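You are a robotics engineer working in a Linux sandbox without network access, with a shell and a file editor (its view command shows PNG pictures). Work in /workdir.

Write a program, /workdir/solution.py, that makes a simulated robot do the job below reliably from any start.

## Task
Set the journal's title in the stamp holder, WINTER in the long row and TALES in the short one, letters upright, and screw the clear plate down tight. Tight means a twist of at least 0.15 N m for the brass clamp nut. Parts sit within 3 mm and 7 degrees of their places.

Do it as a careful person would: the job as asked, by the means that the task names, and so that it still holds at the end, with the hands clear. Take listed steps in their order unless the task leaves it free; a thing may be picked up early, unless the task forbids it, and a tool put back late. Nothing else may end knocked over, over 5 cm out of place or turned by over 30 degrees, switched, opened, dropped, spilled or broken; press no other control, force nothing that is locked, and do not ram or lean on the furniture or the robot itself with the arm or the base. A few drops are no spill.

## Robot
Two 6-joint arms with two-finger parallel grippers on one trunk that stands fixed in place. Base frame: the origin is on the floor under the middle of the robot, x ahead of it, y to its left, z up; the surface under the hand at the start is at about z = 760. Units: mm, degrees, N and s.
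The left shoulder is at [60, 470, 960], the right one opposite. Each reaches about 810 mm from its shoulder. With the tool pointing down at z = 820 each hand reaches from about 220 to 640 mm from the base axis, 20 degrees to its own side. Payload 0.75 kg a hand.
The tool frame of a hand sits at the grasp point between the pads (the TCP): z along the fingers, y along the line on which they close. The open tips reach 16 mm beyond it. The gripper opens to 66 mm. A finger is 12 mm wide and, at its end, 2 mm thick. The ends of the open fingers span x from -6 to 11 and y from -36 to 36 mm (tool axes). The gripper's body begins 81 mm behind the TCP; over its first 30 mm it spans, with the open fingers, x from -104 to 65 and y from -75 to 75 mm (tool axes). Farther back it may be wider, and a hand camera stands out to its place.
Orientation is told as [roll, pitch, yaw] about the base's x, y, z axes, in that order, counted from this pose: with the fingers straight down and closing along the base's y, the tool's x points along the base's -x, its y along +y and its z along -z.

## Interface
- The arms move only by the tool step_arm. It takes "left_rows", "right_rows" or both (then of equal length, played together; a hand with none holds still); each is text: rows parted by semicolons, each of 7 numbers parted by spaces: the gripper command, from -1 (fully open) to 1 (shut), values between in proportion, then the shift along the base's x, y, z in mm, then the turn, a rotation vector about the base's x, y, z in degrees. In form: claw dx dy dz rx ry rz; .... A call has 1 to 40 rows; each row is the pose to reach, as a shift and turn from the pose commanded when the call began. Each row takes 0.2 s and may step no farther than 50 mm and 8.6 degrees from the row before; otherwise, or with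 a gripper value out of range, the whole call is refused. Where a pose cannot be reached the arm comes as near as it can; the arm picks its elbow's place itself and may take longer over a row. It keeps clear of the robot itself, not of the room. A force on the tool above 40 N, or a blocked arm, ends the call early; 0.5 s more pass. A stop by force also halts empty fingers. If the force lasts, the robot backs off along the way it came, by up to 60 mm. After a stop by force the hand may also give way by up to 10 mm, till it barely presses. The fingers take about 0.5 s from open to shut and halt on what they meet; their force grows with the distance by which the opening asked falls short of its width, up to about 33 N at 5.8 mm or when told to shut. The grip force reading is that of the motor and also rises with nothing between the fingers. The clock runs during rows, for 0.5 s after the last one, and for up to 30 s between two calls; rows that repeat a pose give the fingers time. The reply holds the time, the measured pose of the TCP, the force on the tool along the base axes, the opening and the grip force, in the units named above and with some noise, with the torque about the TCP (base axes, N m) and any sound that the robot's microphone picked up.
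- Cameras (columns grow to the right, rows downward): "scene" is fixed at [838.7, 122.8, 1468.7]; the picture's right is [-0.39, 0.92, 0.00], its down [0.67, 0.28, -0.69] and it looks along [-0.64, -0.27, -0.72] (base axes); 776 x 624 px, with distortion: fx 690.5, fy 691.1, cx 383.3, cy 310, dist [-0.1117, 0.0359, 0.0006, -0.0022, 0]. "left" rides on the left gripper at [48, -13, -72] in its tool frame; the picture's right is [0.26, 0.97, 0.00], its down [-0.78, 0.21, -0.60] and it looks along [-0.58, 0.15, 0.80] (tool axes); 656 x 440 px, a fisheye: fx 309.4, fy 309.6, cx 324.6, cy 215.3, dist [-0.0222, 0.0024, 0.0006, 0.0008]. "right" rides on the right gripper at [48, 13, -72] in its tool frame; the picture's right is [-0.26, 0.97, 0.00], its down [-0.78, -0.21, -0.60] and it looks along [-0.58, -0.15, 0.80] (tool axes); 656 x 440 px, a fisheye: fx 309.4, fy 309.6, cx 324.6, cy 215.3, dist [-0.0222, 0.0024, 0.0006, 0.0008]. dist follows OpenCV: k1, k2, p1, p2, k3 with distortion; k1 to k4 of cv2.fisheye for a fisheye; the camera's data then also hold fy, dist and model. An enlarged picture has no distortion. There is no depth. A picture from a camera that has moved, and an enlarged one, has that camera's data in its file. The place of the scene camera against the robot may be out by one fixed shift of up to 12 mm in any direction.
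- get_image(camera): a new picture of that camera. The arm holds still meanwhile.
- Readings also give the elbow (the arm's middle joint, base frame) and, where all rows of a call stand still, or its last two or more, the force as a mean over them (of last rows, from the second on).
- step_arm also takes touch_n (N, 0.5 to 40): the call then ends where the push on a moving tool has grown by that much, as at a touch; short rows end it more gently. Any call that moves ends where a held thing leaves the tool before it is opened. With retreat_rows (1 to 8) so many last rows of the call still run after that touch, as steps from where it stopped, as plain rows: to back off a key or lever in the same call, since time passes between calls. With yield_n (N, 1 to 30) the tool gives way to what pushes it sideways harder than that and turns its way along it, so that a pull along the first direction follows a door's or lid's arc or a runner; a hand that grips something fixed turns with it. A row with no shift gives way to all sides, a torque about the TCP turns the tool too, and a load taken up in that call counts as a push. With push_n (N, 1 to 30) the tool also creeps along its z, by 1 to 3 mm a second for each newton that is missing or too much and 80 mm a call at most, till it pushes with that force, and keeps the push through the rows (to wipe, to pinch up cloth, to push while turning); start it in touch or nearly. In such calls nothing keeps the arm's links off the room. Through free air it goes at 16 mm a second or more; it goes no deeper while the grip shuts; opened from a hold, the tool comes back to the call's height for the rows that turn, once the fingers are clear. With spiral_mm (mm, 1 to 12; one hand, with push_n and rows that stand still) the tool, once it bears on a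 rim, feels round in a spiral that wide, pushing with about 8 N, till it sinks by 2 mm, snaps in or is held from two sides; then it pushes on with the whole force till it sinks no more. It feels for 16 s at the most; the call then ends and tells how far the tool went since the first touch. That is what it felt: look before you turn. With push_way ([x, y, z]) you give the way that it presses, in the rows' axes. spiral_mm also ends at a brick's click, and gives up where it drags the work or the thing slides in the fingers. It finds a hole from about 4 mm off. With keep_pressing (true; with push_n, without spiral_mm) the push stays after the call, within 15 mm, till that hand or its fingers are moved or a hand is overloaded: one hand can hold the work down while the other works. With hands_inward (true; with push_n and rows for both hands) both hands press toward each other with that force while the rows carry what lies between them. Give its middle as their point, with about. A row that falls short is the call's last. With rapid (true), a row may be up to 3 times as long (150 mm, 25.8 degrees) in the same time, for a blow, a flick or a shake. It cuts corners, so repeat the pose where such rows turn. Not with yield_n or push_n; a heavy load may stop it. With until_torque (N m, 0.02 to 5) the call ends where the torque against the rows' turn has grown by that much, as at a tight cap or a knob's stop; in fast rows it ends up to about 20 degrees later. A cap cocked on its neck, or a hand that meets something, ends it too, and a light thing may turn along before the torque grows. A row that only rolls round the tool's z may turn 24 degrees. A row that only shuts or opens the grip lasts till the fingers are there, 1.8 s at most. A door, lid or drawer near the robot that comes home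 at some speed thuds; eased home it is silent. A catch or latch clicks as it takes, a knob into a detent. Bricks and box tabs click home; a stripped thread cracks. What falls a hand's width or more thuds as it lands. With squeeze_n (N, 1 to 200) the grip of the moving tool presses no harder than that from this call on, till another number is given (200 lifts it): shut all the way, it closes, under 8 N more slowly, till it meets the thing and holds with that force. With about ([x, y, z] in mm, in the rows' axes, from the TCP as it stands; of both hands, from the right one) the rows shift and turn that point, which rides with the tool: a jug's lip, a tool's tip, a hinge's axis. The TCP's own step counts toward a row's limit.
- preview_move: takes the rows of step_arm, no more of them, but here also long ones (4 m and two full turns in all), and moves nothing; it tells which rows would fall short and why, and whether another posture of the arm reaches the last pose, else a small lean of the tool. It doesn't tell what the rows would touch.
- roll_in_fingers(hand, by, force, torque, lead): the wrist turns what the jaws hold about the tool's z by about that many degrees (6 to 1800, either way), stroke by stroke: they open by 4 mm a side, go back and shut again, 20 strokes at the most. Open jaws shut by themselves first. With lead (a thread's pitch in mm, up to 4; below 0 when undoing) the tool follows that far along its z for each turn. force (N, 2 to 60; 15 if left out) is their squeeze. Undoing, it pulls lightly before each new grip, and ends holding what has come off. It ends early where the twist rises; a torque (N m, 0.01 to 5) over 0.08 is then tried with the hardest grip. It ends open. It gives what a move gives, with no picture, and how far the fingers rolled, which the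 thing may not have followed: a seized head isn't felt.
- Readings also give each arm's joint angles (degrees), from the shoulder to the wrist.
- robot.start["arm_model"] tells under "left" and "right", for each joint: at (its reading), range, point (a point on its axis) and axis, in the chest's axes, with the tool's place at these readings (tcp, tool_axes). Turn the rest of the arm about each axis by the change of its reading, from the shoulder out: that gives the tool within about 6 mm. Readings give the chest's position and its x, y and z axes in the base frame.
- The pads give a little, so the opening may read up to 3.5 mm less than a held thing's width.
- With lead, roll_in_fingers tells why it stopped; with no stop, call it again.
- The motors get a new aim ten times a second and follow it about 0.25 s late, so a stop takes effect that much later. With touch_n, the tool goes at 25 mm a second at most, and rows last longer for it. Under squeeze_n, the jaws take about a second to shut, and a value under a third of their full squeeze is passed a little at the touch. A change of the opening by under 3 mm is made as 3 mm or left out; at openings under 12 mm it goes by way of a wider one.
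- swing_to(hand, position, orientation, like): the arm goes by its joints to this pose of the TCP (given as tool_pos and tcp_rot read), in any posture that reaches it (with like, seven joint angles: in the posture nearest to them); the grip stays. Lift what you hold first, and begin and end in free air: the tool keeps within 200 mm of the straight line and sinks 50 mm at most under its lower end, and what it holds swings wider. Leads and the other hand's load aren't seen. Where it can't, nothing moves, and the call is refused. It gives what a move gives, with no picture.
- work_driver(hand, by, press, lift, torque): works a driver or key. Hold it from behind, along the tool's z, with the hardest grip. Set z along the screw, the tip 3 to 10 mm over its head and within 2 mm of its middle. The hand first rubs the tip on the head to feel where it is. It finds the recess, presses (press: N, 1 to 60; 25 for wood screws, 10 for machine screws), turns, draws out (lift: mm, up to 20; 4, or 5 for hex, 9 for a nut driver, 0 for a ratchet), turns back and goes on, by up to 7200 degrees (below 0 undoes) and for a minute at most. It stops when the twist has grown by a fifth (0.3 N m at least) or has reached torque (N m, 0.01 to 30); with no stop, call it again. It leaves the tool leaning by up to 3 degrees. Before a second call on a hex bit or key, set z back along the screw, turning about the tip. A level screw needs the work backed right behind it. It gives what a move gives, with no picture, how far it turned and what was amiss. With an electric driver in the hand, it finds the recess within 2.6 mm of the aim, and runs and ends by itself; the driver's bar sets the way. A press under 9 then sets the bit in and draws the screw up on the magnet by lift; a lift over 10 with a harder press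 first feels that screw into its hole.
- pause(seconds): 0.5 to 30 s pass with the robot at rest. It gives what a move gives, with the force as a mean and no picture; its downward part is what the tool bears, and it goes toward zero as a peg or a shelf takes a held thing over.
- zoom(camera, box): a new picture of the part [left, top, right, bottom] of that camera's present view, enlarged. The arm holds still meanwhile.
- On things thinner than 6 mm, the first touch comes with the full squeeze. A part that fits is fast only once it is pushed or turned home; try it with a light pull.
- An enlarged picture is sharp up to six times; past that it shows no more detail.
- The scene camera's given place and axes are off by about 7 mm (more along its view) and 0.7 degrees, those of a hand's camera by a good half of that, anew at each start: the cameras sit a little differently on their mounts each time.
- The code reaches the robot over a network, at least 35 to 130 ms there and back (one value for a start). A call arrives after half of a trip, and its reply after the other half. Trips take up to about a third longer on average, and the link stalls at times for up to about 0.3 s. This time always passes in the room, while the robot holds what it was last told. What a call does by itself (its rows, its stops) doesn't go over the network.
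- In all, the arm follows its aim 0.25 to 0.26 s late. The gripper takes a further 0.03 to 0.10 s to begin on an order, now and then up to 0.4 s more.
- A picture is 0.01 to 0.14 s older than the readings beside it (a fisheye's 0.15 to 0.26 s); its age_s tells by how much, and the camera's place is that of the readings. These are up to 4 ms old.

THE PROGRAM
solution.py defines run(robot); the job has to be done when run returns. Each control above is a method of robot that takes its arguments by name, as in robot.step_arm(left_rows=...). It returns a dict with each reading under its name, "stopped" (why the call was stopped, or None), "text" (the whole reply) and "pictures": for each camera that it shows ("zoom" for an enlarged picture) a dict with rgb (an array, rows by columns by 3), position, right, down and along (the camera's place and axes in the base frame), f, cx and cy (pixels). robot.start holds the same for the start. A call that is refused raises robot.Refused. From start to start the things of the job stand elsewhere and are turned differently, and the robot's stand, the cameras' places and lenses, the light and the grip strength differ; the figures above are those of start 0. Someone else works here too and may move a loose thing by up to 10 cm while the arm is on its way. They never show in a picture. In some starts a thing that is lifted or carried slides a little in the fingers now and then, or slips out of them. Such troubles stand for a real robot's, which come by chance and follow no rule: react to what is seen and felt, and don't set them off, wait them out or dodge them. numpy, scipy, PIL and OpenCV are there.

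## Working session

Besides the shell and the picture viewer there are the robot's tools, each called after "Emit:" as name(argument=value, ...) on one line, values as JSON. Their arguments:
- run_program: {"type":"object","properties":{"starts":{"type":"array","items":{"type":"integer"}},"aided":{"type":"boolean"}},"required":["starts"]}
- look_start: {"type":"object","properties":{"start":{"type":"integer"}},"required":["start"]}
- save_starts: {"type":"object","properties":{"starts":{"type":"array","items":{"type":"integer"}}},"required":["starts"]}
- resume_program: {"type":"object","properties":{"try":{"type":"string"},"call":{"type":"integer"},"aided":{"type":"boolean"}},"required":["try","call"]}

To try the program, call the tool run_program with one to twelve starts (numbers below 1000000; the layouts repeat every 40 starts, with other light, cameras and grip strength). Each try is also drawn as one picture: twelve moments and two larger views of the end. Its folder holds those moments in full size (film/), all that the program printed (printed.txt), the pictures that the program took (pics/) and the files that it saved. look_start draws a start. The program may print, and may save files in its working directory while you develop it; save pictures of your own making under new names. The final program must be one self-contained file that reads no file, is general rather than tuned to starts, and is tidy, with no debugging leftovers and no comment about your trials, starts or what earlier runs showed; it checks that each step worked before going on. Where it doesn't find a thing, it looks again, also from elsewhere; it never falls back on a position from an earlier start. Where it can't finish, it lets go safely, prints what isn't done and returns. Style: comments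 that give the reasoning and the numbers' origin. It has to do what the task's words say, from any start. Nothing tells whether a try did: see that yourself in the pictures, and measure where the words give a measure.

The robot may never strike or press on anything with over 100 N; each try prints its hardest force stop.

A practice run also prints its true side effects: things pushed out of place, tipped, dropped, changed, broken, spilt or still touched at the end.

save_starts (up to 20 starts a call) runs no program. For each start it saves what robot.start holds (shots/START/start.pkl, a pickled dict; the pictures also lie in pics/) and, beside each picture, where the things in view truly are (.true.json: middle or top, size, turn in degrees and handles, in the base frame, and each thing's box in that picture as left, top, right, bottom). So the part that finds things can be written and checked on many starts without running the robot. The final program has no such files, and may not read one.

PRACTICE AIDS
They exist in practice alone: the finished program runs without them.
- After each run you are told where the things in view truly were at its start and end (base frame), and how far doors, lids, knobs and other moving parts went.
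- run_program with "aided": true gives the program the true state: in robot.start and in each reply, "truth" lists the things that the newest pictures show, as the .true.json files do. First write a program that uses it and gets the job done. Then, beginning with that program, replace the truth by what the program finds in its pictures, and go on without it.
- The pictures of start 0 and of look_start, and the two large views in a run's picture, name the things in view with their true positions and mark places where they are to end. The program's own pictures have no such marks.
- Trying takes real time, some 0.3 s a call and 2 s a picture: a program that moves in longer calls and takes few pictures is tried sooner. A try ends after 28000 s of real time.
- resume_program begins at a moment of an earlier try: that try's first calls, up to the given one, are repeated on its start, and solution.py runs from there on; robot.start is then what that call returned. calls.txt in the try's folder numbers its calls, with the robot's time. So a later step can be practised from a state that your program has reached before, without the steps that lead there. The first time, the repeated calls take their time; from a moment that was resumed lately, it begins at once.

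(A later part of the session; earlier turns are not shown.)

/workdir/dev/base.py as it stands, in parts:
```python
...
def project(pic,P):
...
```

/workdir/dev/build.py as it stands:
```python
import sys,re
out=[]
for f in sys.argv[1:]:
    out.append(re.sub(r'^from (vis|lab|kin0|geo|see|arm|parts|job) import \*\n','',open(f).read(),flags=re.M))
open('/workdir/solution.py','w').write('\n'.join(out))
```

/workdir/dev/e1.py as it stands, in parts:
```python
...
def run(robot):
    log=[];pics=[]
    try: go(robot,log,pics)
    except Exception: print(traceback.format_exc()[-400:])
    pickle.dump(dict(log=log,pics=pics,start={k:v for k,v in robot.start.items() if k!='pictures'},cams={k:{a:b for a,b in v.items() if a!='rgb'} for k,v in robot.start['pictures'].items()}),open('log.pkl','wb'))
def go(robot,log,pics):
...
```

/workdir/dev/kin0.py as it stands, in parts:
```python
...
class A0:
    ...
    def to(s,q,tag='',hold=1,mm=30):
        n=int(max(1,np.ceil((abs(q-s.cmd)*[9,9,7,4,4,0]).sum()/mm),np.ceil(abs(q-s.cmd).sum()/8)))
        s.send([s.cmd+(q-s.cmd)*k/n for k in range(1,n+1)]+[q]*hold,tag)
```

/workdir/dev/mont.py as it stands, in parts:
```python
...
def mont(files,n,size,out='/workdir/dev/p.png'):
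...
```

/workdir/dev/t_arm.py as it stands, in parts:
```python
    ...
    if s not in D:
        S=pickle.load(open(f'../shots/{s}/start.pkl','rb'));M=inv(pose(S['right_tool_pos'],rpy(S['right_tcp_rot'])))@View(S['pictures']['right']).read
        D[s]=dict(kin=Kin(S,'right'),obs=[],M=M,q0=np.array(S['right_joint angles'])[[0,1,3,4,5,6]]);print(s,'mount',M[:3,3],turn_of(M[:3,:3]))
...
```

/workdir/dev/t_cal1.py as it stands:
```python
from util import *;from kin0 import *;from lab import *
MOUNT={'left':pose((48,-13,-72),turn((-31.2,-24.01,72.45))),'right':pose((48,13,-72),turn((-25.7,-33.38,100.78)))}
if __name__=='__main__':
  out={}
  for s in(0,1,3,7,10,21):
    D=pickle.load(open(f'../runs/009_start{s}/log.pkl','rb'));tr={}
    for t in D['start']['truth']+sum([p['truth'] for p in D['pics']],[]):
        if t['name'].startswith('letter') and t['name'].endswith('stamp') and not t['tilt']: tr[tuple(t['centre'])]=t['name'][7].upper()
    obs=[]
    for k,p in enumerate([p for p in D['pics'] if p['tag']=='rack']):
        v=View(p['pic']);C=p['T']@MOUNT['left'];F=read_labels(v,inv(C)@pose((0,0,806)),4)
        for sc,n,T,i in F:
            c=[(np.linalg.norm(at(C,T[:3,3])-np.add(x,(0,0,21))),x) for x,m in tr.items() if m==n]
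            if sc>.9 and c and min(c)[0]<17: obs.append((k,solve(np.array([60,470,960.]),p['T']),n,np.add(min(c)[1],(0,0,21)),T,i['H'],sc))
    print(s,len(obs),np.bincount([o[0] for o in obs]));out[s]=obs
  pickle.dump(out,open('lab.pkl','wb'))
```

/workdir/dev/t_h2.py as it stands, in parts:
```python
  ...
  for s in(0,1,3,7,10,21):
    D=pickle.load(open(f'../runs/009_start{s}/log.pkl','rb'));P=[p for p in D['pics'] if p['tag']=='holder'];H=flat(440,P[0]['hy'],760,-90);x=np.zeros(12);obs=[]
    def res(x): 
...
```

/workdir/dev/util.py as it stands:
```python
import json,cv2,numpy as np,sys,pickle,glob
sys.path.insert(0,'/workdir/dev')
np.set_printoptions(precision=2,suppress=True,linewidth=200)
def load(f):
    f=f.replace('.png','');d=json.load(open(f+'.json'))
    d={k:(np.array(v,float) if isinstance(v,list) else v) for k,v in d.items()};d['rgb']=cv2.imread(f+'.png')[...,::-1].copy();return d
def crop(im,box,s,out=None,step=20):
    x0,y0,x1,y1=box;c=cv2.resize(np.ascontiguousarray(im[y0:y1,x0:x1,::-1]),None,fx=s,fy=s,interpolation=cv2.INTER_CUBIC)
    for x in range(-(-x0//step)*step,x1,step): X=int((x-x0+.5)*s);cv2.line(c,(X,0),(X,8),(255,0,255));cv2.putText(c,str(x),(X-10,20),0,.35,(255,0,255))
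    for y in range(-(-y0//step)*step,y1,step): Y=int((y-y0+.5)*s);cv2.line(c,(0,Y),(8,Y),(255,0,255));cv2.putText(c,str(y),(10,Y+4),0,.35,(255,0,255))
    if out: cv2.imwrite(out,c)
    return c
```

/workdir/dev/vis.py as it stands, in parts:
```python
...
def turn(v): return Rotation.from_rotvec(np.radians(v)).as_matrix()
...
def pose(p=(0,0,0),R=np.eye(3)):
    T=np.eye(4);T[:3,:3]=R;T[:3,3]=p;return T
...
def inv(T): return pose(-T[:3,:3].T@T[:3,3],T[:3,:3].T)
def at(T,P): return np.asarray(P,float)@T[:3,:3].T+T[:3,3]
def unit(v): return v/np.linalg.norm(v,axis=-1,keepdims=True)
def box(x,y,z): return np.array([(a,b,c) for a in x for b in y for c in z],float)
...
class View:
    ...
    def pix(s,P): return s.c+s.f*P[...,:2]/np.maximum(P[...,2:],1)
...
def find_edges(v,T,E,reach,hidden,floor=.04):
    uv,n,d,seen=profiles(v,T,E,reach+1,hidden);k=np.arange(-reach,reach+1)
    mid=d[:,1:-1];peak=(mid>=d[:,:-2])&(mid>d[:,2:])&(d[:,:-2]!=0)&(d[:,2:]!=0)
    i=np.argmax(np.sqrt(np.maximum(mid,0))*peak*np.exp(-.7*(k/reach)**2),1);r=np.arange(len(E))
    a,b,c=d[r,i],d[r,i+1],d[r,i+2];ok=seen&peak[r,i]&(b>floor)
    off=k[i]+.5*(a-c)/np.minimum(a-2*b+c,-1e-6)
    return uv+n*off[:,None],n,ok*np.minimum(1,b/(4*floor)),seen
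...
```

View /workdir/dev/p.png

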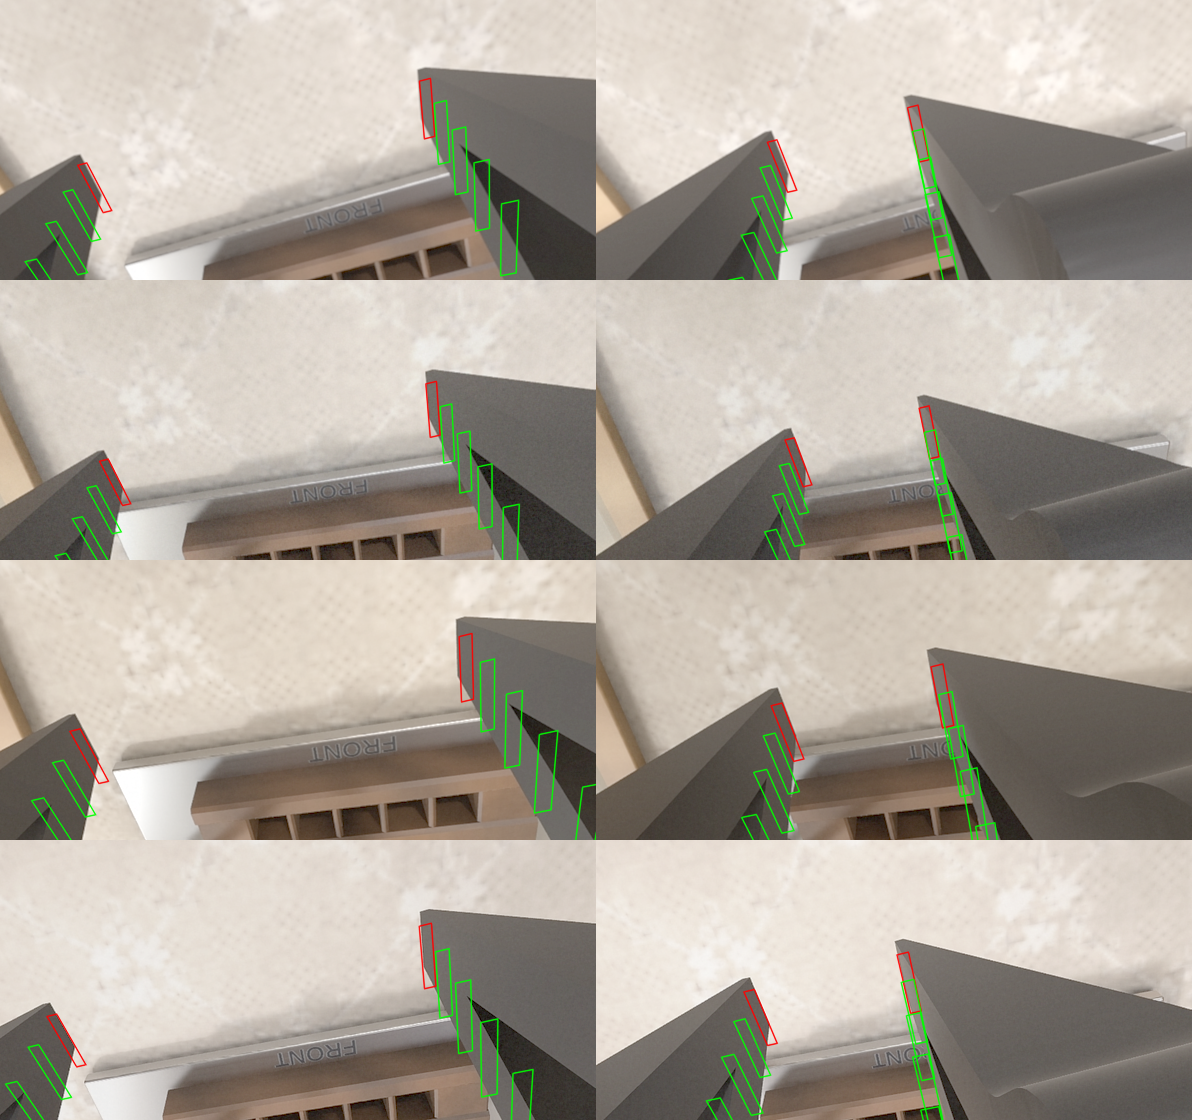

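```bash
cd /workdir/dev; cat > t_f2.py <<'E'
from t_h2 import *
X=pickle.load(open('h3.pkl','rb'));V=[]
for s,x in X.items():
    D=pickle.load(open(f'../runs/009_start{s}/log.pkl','rb'))
    for p in [p for p in D['pics'] if p['tag']=='fingers'][:4]: V.append((View(p['pic']),inv(MOUNT['right']@pose(x[6:9],turn(x[9:12]))),p['w']))
def finger(g,w,sg):
    P=np.vstack([box((g[0],g[1]),(g[2],g[3]),(g[4],)),box((g[5],g[6]),(g[7],g[8]),(-30,))]);P[:,1]=sg*(P[:,1]+w/2);return P
g=np.array([-7,5,0,2,17,-22,22,1,16.])
HE=[(0,1),(2,3),(0,2),(1,3),(0,4),(1,5),(2,6),(3,7)]
for reach in(25,20,12,8,5,4):
    ob=[]
    for v,T,w in V:
        for sg in(-1,1):
            P=finger(g,w,sg);h=list(cv2.convexHull(v.pix(at(T,P)).astype(np.float32),returnPoints=False)[:,0]);eye=inv(T)[:3,3]
            for i,j in HE:
                if i in h and j in h and (h.index(i)-h.index(j))%len(h) in(1,len(h)-1):
                    n=unit(np.cross(P[i]-eye,P[j]-eye));n*=-np.sign(n@(P.mean(0)-eye));t=np.linspace(.15,.85,5) if j<4 else np.linspace(.05,.6,12)
                    E=np.c_[P[i]+t[:,None]*(P[j]-P[i]),np.tile(np.r_[unit(P[j]-P[i]),n,0],(len(t),1))];to,nn,ww,seen=find_edges(v,T,E,reach,v.hidden,.15);ok=ww>.7
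                    ob.append((v,T,w,sg,i,j,t[ok],to[ok],nn[ok]))
    def res(g): return np.concatenate([((v.pix(at(T,(P:=finger(g,w,sg))[i]+t[:,None]*(P[j]-P[i])))-to)*n).sum(1) for v,T,w,sg,i,j,t,to,n in ob])
    g0=g;g=least_squares(lambda g:np.r_[res(g),(g-g0)*.3],g,loss='cauchy',f_scale=reach/4).x;print(g,np.median(abs(res(g))))
ims=[]
for v,T,w in V[4:8]:
    im=np.ascontiguousarray((255*(v.rgb/255)**.5).astype(np.uint8)[...,::-1])
    for sg in(-1,1): cv2.polylines(im,[cv2.convexHull((v.pix(at(T,finger(g,w,sg)))*8).astype(np.int32))],True,(0,0,255),1,16,3)
    ims.append(im[200:])
mont(ims,4,400)
E
python3 t_f2.py
```

```text
[ -1.21   8.25   0.32   1.4   16.69 -14.54  18.28   2.77  22.83] 1.1624204175757487
[ -1.48   8.55  -0.11   1.6   16.03 -20.03  17.11   5.68  23.32] 1.041787816331981
[ -1.5    8.49  -0.09   1.62  16.11 -21.72  16.97   6.56  23.53] 0.9870764657072031
[ -1.5    8.46  -0.09   1.65  16.13 -21.54  16.96   6.42  23.52] 0.9584679784944428
[ -1.51   8.42  -0.08   1.67  16.18 -21.04  17.     6.12  23.45] 0.9036662735319188
[ -1.54   8.41  -0.07   1.67  16.2  -20.77  16.98   6.    23.47] 0.8888334804235969
```

View /workdir/dev/p.png

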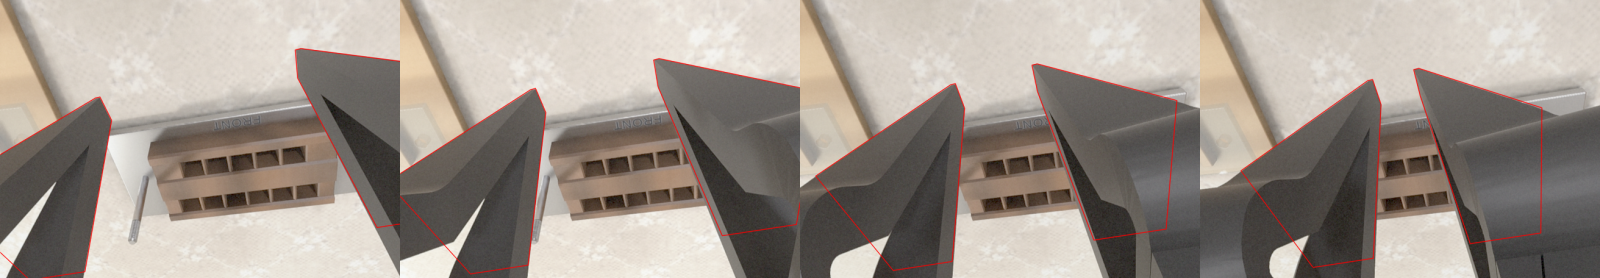

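```bash
cd /workdir/dev
python3 - <<'E'
from util import *;from base import project
ims=[]
gy,gx=np.meshgrid(np.arange(480,-720,-4.),np.arange(760,200,-4.));G=np.stack([gx,gy,gx*0+760],-1)
for s in range(0,40):
    p=pickle.load(open(f'../shots/{s}/start.pkl','rb'))['pictures']['scene'];p={k:np.array(v) if isinstance(v,list) else v for k,v in p.items()}
    im=cv2.remap(np.ascontiguousarray(p['rgb'][...,::-1]),project(p,G).astype(np.float32),None,cv2.INTER_AREA);cv2.putText(im,str(s),(2,12),0,.45,(255,0,255));ims.append(im)
cv2.imwrite('p.png',np.vstack([np.hstack(ims[i:i+5]) for i in range(0,40,5)]))
E
```

```text
(no output)
```

View /workdir/dev/p.png

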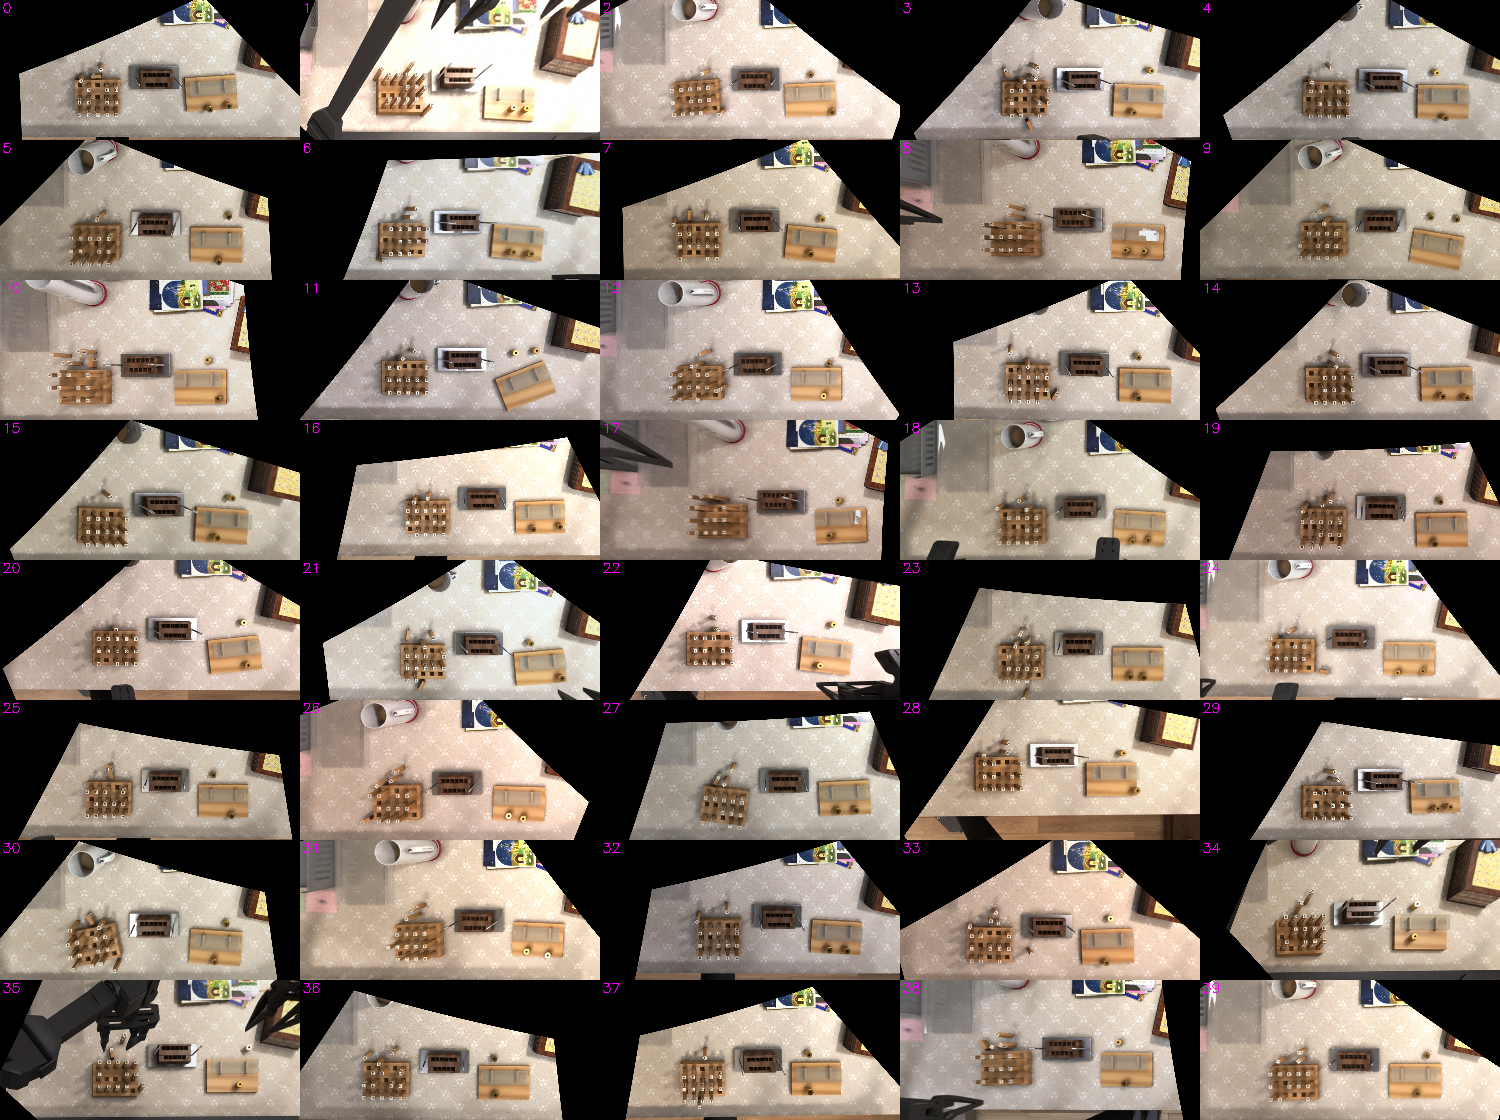

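```bash
cd /workdir/src; cat > a_base.py <<'E'
"""Set WINTER / TALES in the stamp holder and screw the clear plate down.

The arms' readings are out by several degrees, so both arms first calibrate
themselves on pictures of the table. From then on everything is measured with
the hand cameras, right before it is touched. Lengths are in mm, angles in
degrees, and a pose is a 4 x 4 matrix in the base frame.
"""
import itertools

import cv2
import numpy as np
from scipy.optimize import least_squares
from scipy.spatial.transform import Rotation

TABLE = 760.0                       # height of the table, from the task


class Trouble(Exception):
    """A step did not work out; the message says what was seen or felt."""


# ---------------------------------------------------------------- geometry

def turn(vector):
    return Rotation.from_rotvec(np.radians(vector)).as_matrix()


def turn_of(rotation):
    return np.degrees(Rotation.from_matrix(rotation).as_rotvec())


def about(axis, angle):
    """Rotation about the x (0), y (1) or z (2) axis."""
    i, j = (axis + 1) % 3, (axis + 2) % 3
    rotation = np.eye(3)
    rotation[i, i] = rotation[j, j] = np.cos(np.radians(angle))
    rotation[j, i] = np.sin(np.radians(angle))
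    rotation[i, j] = -rotation[j, i]
    return rotation


def pose(position=(0, 0, 0), rotation=np.eye(3)):
    matrix = np.eye(4)
    matrix[:3, :3], matrix[:3, 3] = rotation, position
    return matrix


def flat(x, y, z, yaw):
    return pose((x, y, z), about(2, yaw))


def raised(frame, height):
    return pose((0, 0, height)) @ frame


def inverse(frame):
    return pose(-frame[:3, :3].T @ frame[:3, 3], frame[:3, :3].T)


def at(frame, points):
    return np.asarray(points, float) @ frame[:3, :3].T + frame[:3, 3]


def length(vector):
    return np.linalg.norm(vector, axis=-1)


def unit(vector):
    return vector / (length(vector)[..., None] + 1e-12)


def angle_of(y, x):
    return np.degrees(np.arctan2(y, x))


def arc_of(cosine):
    return np.degrees(np.arccos(np.clip(cosine, -1, 1)))


def yaw_of(frame):
    return angle_of(frame[1, 0], frame[0, 0])


def wrapped(angle, period=360):
    return (angle + period / 2) % period - period / 2


def apart(a, b):
    """Distance of two poses, as seen from above."""
    return length(a[:2, 3] - b[:2, 3])


def corners(xs, ys, zs):
    return np.array(list(itertools.product(xs, ys, zs)), float)
E
cat > b_view.py <<'E'
# ---------------------------------------------------------------- pictures

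# Channels of a picture. The colour ones are log ratios, so that shadows and
# exposure drop out and a colour cast is a mere offset.
LIGHT, WARM, RED = range(3)


def sample(image, pixels, outside=0):
    grid = pixels.reshape(-1, pixels.shape[-2], 2).astype(np.float32)
    values = cv2.remap(image, grid, None, cv2.INTER_LINEAR,
                       borderMode=cv2.BORDER_CONSTANT, borderValue=outside)
    return values.reshape(pixels.shape[:-1])


def disc(radius):
    return cv2.getStructuringElement(cv2.MORPH_ELLIPSE, (2 * int(radius) + 1,) * 2)


class View:
    """An enlarged (so undistorted) hand picture and the place of its camera."""

    def __init__(self, picture, arm):
        self.f = picture["f"]
        self.centre = np.array([picture["cx"], picture["cy"]])
        self.rgb = picture["rgb"]
        # The offset of 12 grey levels keeps grain in dark parts out of the ratios.
        r, g, b = cv2.split(cv2.GaussianBlur(self.rgb.astype(np.float32), (0, 0), 0.8) + 12)
        self.channels = [(r + g + b) / 3, np.log(r / b), np.log(r / g)]
        self.arm, self.joints, self.width = arm, arm.joints, arm.width
        self.place()

    def place(self):
        """Takes the camera's place from the arm's present calibration."""
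        self.tool = self.arm.forward(self.joints + self.arm.offsets)
        self.camera = self.tool @ self.arm.mount
        self.eye = self.camera[:3, 3]
        self.hidden = self.mask([at(self.tool, part) for part in finger_hulls(self.width)], 3)

    def depth(self, points):
        return (points - self.eye) @ self.camera[:3, 2]

    def pixels(self, points):
        local = (points - self.eye) @ self.camera[:3, :3]
        return self.centre + self.f * local[..., :2] / np.maximum(local[..., 2:], 1)

    def rays(self, pixels):
        """Lines of sight in the camera's own axes."""
        slope = (np.asarray(pixels, float) - self.centre) / self.f
        return np.concatenate([slope, np.ones_like(slope[..., :1])], -1)

    def on_level(self, pixels, height):
        return meet_level(self.camera, self.rays(pixels), height)

    def shows(self, points):
        return sample(self.hidden, self.pixels(points), 1) == 0

    def values(self, channel, points):
        return sample(self.channels[channel], self.pixels(points))

    def mask(self, bodies, grow=0):
        """The pixels covered by convex bodies, each given by its corners."""
        mask = np.zeros(self.channels[LIGHT].shape, np.uint8)
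        for points in bodies:
            sixteenths = np.clip(self.pixels(points) * 16, -2e5, 2e5).round().astype(np.int32)
            cv2.fillConvexPoly(mask, cv2.convexHull(sixteenths), 1, cv2.LINE_8, 4)
        return cv2.dilate(mask, disc(grow))


def meet_level(camera, rays, height):
    rays = rays @ camera[:3, :3].T
    return camera[:3, 3] + rays * (height - camera[2, 3]) / np.minimum(rays[..., 2:], -0.05)


def level_grid(middle, half, step, height):
    """Points of a level square; x runs along the columns and y along the rows."""
    steps = np.arange(-half, half + step / 2, step)
    return np.stack(np.broadcast_arrays(middle[0] + steps, middle[1] + steps[:, None], height), -1)
E
cat > d_arm.py <<'E'
# ---------------------------------------------------------------- the arms

# Links, from robot.start["arm_model"]: the upper arm has a crank at the elbow.
UPPER_ARM, CRANK, FOREARM, HAND = 300.0, 59.55, 300.0, 199.8
# Joint ranges kept to: inside the model's, and clear of the stretched elbow
# and the straight wrist, where small moves of the tool need large ones.
JOINT_LOW = np.array([-150, -80, 24, -110, 22, -166])
JOINT_HIGH = np.array([150, 65, 165, 110, 120, 166])
# The soft joints rest DROOP beyond their command and trail it by FRICTION in
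# either direction (both measured; DROOP is followed up as the arm moves).
DROOP = np.array([0, 1.15, 0.45, 0, -0.05, 0])
FRICTION = np.array([0.14, 0.78, 0.36, 0.1, 0.2, 0.1])
FINGERS_DOWN = np.diag([-1.0, 1.0, -1.0])
# The hand cameras in their tool frames, from the task.
MOUNTS = {"left": pose((48, -13, -72), turn((-31.2, -24.01, 72.45))),
          "right": pose((48, 13, -72), turn((-25.7, -33.38, 100.78)))}
# Parts of the hand picture to enlarge: 56 degrees wide ahead of the fingers,
# and 40 degrees wide round their tips.
WIDE, CLOSE = [198, 10, 458, 270], [228, 50, 428, 250]
WIDE_OPEN = 66.0
# The fingers toe in, so they hold with their tips, whose middle is at PINCH.
PINCH = np.array([3.4, 0, 16.2])
# At this height of the TCP a hanging stamp clears the studs by 15 mm.
CRUISE = TABLE + 126


def finger_hulls(width):
    """Convex parts of both fingers in the tool frame, measured on silhouettes."""
    blade = np.vstack([corners((-1.5, 8.4), (0, 1.7), [16.2]),
                       corners((-30, 21), (8.8, 34), [-52])])
    root = corners((-30, 19), (12, 70), (-30, -52))
    return [(part + (0, width / 2, 0)) * (1, side, 1) for part in (blade, root) for side in (1, -1)]


class Arm:
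    """One arm. Poses are true ones: the calibration is applied both ways."""

    def __init__(self, robot, side):
        self.robot, self.side = robot, side
        self.shoulder = np.add(robot.start["chest position"],
                               robot.start["arm_model"][side]["point"][1]).round()
        self.offsets, self.mount = np.zeros(6), MOUNTS[side]
        self.droop, self.sense = DROOP.copy(), np.zeros(6)
        self.opening = WIDE_OPEN
        self.read(robot.start)
        self.command = self.joints - self.droop

    def forward(self, joints):
        waist = about(2, joints[0])
        forearm = waist @ about(1, joints[1] + joints[2])
        hand = forearm @ about(2, joints[3]) @ about(1, joints[4]) @ about(2, joints[5])
        elbow = self.shoulder + waist @ about(1, joints[1]) @ (CRANK, 0, UPPER_ARM)
        return pose(elbow + FOREARM * forearm[:, 2] + HAND * hand[:, 2], hand)

    def solve(self, tool):
        """Joint angles for a tool pose, with the elbow up and the wrist unflipped."""
        wrist = tool[:3, 3] - HAND * tool[:3, 2] - self.shoulder
        span, upper = length(wrist), np.hypot(CRANK, UPPER_ARM)
        waist, lean = angle_of(wrist[1], wrist[0]), angle_of(length(wrist[:2]), wrist[2])
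        shoulder = (lean - angle_of(CRANK, UPPER_ARM)
                    - arc_of((upper ** 2 + span ** 2 - FOREARM ** 2) / (2 * upper * span)))
        forearm = lean + arc_of((FOREARM ** 2 + span ** 2 - upper ** 2) / (2 * FOREARM * span))
        hand = (about(2, waist) @ about(1, forearm)).T @ tool[:3, :3]
        return np.array([waist, shoulder, forearm - shoulder, angle_of(hand[1, 2], hand[0, 2]),
                         arc_of(hand[2, 2]), angle_of(hand[2, 1], -hand[2, 0])])

    def reaches(self, tool):
        joints = self.solve(tool) - self.offsets
        return bool(np.all((JOINT_LOW < joints) & (joints < JOINT_HIGH)))

    def read(self, reply):
        rotation = Rotation.from_euler("xyz", reply[self.side + "_tcp_rot"], degrees=True)
        self.joints = self.solve(pose(reply[self.side + "_tool_pos"],
                                      rotation.as_matrix() @ FINGERS_DOWN))
        self.width = reply[self.side + "_gripper_width"]
        self.reply = reply

    @property
    def tool(self):
        return self.forward(self.joints + self.offsets)

    def anchor(self):
        """Rows count from the last command, so make that known with an absolute move."""
        self.command = self.solve(raised(self.forward(self.joints - self.droop), 3))
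        aim = self.forward(self.command)
        angles = Rotation.from_matrix(aim[:3, :3] @ FINGERS_DOWN).as_euler("xyz", degrees=True)
        self.read(self.robot.swing_to(hand=self.side, position=aim[:3, 3].tolist(),
                                      orientation=angles.tolist(),
                                      like=list(self.reply[self.side + "_joint angles"])))

    def send(self, commands, **options):
        """Plays joint commands as rows of step_arm."""
        for first in range(0, len(commands), 40):
            batch, origin = commands[first:first + 40], self.forward(self.command)
            rows = [np.r_[1 - 2 * self.opening / WIDE_OPEN, aim[:3, 3] - origin[:3, 3],
                          turn_of(aim[:3, :3] @ origin[:3, :3].T)]
                    for aim in map(self.forward, batch)]
            text = ";".join(" ".join(f"{value:.3f}" for value in row) for row in rows)
            self.read(self.robot.step_arm(**{self.side + "_rows": text}, **options))
            self.command = batch[-1]
            if self.reply["stopped"]:
                self.command = self.joints - self.droop
                raise Trouble(f"the {self.side} arm was stopped: {self.reply['stopped']}")

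    def follow(self, tools, free=True):
        """Follows tool poses, leading each joint by its friction.

        In free air, what is left of the error corrects the droop.
        """
        commands, last = [], self.joints
        for tool in tools + tools[-1:]:
            joints = self.solve(tool) - self.offsets
            moving = abs(joints - last) > 0.04
            self.sense = np.where(moving, np.sign(joints - last), self.sense)
            last = np.where(moving, joints, last)
            commands.append(joints - self.droop + self.sense * FRICTION)
        self.send(commands)
        if free:
            self.droop += 0.6 * np.clip(self.joints - joints, -1, 1)

    def path(self, start, goal, step):
        """A straight line of the TCP. The hand turns as the joints would turn it,
        which keeps the twist joint inside its range."""
        a, b = self.solve(start), self.solve(goal)
        hands = [self.forward(a + (b - a) * t)[:3, :3] for t in np.linspace(0, 1, 7)]
        swing = sum(length(turn_of(p.T @ q)) for p, q in zip(hands, hands[1:]))
        count = int(max(length(goal[:3, 3] - start[:3, 3]) / step, swing / 5.5)) + 1
        return [pose(start[:3, 3] + (goal[:3, 3] - start[:3, 3]) * t,
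                     self.forward(a + (b - a) * t)[:3, :3])
                for t in np.arange(1, count + 1) / count]

    def glide(self, goal, step=10, free=True):
        self.follow(self.path(self.tool, goal, step), free)

    def travel(self, goal):
        """Up, across and down to a pose, above everything on the table."""
        start = self.tool
        high = [raised(tool, max(0, CRUISE - tool[2, 3])) for tool in (start, goal)]
        self.follow(self.path(start, high[0], 15) + self.path(*high, 30)
                    + self.path(high[1], goal, 15))

    def settle(self, goal, point=PINCH, tolerance=0.4):
        """Brings a point of the tool to its place in free air.

        The joints stick and slip by 0.3 degrees. That is 2 mm at the waist but
        half of it at the wrist, so the last of the level error is left to the wrist.
        """
        def miss():
            return at(goal, point) - at(self.tool, point)

        for _ in range(6):
            if length(miss()) < 1.3 and length(turn_of(goal[:3, :3].T @ self.tool[:3, :3])) < 1:
                break
            self.follow([goal])
        for _ in range(10):
            if length(miss()[:2]) < tolerance:
                break
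            joints = self.joints + self.offsets
            levers = [at(self.forward(joints + np.eye(6)[i]), point) - at(self.tool, point)
                      for i in (3, 4)]
            change = np.zeros(6)
            change[3:5] = np.linalg.solve(np.transpose(levers)[:2], miss()[:2])
            moving = abs(change) > 0.05
            self.sense = np.where(moving, np.sign(change), self.sense)
            aim = self.joints + change
            command = np.where(moving, aim - self.droop + self.sense * FRICTION, self.command)
            # A run-up of 0.6 degrees frees a joint that so small a step would not move.
            self.send([command - KICK * self.sense * moving, command, command])
            self.droop += 0.6 * moving * np.clip(self.joints - aim, -0.3, 0.3)
        return length(miss()[:2])

    def grip(self, opening):
        """Sets the fingers' gap; 0 shuts them with full force."""
        self.opening = opening
        self.send([self.command] * 3)

    def look(self, box=WIDE):
        # A picture is up to 0.26 s old, so the arm must have been still for longer.
        self.read(self.robot.pause(seconds=0.5))
        return View(self.robot.zoom(camera=self.side, box=box)["pictures"]["zoom"], self)

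    def vantages(self, point, distance, headings, tilts=(-15, 0, -30, 15)):
        """Reachable tool poses that have a point in the middle of the WIDE view.

        At no tilt the fingers point down and the view slants by 23 degrees toward
        the heading; a negative tilt makes it steeper.
        """
        sight = at(self.mount, distance * np.array([0, -0.24, 0.97]))
        for tilt, heading in itertools.product(tilts, headings):
            rotation = about(2, heading) @ about(1, -tilt) @ FINGERS_DOWN
            tool = pose(point - rotation @ sight, rotation)
            if self.reaches(tool) and self.reaches(raised(tool, max(0, CRUISE - tool[2, 3]))):
                yield tool


KICK = 0.6


# ---------------------------------------------------------------- calibration

def table_features(view):
    """SIFT features of the table's pattern: their lines of sight and descriptors."""
    step = 0.5
    grid = level_grid(view.on_level(np.array([[328, 328]]), TABLE)[0], 190, step, TABLE)
    light = view.values(LIGHT, grid)
    pattern = np.clip(128 + 600 * (light / (cv2.GaussianBlur(light, (0, 0), 12) + 1) - 1), 0, 255)
    usable = view.shows(grid) & (length(grid - view.eye) < 340) & (view.values(WARM, grid) < 0.5)
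    keys, descriptors = cv2.SIFT_create(900, contrastThreshold=0.008).detectAndCompute(
        pattern.astype(np.uint8), cv2.erode(usable.astype(np.uint8), disc(8)))
    points = grid[0, 0] + step * np.array([(*key.pt, 0) for key in keys]).reshape(-1, 3)
    return points, view.rays(view.pixels(points)), descriptors


def table_matches(views):
    """Per pair of views, the lines of sight to the same spots of the table."""
    features, matches = [table_features(view) for view in views], []
    for i, j in itertools.combinations(range(len(views)), 2):
        (points_i, rays_i, looks_i), (points_j, rays_j, looks_j) = features[i], features[j]
        # Uncalibrated views disagree by up to 45 mm, less than the pattern's repeat.
        near = length(points_i[:, None] - points_j) < 45
        if near.sum() < 50:
            continue
        pairs = np.array([(found[0].queryIdx, found[0].trainIdx) for found in
                          cv2.BFMatcher().knnMatch(looks_i, looks_j, 2, near.astype(np.uint8))
                          if len(found) == 2 and found[0].distance < 0.75 * found[1].distance])
        if len(pairs) < 8:
            continue
        a, b = points_i[pairs[:, 0], :2].copy(), points_j[pairs[:, 1], :2].copy()
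        _, agree = cv2.estimateAffine2D(a, b, ransacReprojThreshold=1.2)
        if agree is not None and agree.sum() >= 8:
            pairs = pairs[agree[:, 0] > 0][:60]
            matches.append((i, j, rays_i[pairs[:, 0]], rays_j[pairs[:, 1]]))
    return matches


def calibrate(arms, views):
    """Fits joint offsets and camera mounts so that all views agree on the table.

    Returns the median disagreement that is left, and the worst standard
    deviation of a parameter as a share of what it was beforehand.
    """
    # How far joints, mount place and mount turn are out, as the task describes it.
    spread = np.array([1.2, 0.5, 0.5, 3, 1.5, 3, 3, 3, 6, 0.4, 0.4, 0.4])
    matches = table_matches(views)

    def disagreement(values):
        for arm, errors in zip(arms, values.reshape(-1, 12) * spread):
            arm.offsets, arm.mount = errors[:6], MOUNTS[arm.side] @ pose(errors[6:9], turn(errors[9:]))
        cameras = [v.arm.forward(v.joints + v.arm.offsets) @ v.arm.mount for v in views]
        return np.vstack([meet_level(cameras[i], a, TABLE) - meet_level(cameras[j], b, TABLE)
                          for i, j, a, b in matches])[:, :2]

    values = np.zeros(12 * len(arms))
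    for scale in (8, 2, 0.6, 0.3):
        result = least_squares(lambda x: np.r_[disagreement(x).ravel() / scale, 0.5 * x],
                               values, loss="cauchy")
        values = result.x
    left = np.median(length(disagreement(values)))
    for view in views:
        view.place()
    return left, np.sqrt(np.diag(np.linalg.pinv(result.jac.T @ result.jac))) * np.tile(spread, 2), matches
E
cd ../dev; cat > e2.py <<'E'
import pickle,traceback,time
np.set_printoptions(precision=2,suppress=True,linewidth=200)
def pack(v): return dict(rgb=v.rgb,f=v.f,cx=v.centre[0],cy=v.centre[1],side=v.arm.side,joints=v.joints,width=v.width,tag=getattr(v,'tag',''))
def run(robot):
    D=dict(views=[],log=[],start={k:v for k,v in robot.start.items() if k!='pictures'});arms=[Arm(robot,s) for s in('left','right')]
    try: go(robot,arms,D)
    except Exception: print(traceback.format_exc()[-500:])
    D['views']=[pack(v) for v in D['views']];D['cal']={a.side:(a.offsets,a.mount) for a in arms};pickle.dump(D,open('log.pkl','wb'))
def park(a): a.travel(pose((300,np.sign(a.shoulder[1])*360,960),FINGERS_DOWN))
def go(robot,arms,D):
    global KICK
    L,R=arms;V=D['views']
    for a in arms: a.anchor();park(a)
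    for a,spots in((L,((330,200,-90),(480,200,0),(540,50,0),(420,60,180),(320,50,90),(340,-90,-90),(330,-70,0))),(R,((330,-70,90),(340,-130,180),(490,-120,0),(490,-280,90),(330,-280,-90),(340,-450,180),(490,-450,0)))):
        for x,y,h in spots:
            T=next(a.vantages(np.array([x,y,TABLE+30]),225,[h,h+30,h-30,h+60,h-60]));a.travel(T);V.append(a.look());V[-1].tag='survey'
        park(a)
    t=time.process_time();left,sd,m=calibrate(arms,V);D['log'].append(('cal',left,sd,[(i,j,len(a)) for i,j,a,b in m],time.process_time()-t))
    tr=robot.start['truth'];pl=[t for t in tr if 'plate' in t['name']][0]
    rng=np.random.default_rng(0)
    for k in range(12):
        KICK=(0,.6)[k%2];G=pose((400+rng.uniform(0,60),-170+rng.uniform(-50,50),880),about(2,90)@FINGERS_DOWN);P=PINCH+(0,0,28)
        R.travel(raised(G,15));R.glide(G);t=R.reply['time'];e0=at(R.tool,P)-at(G,P);m=R.settle(G,P,.3);t=R.reply['time']-t;e=[at(R.tool,P)-at(G,P)];G=R.tool
        for d in(3,6,12): R.glide(raised(G,-d),3);e.append(at(R.tool,P)-at(raised(G,-d),P))
        D['log'].append(('settle',KICK,t,e0,e))
E
python3 build.py ../src/a_base.py ../src/b_view.py ../src/d_arm.py e2.py
```

```text
(no output)
```

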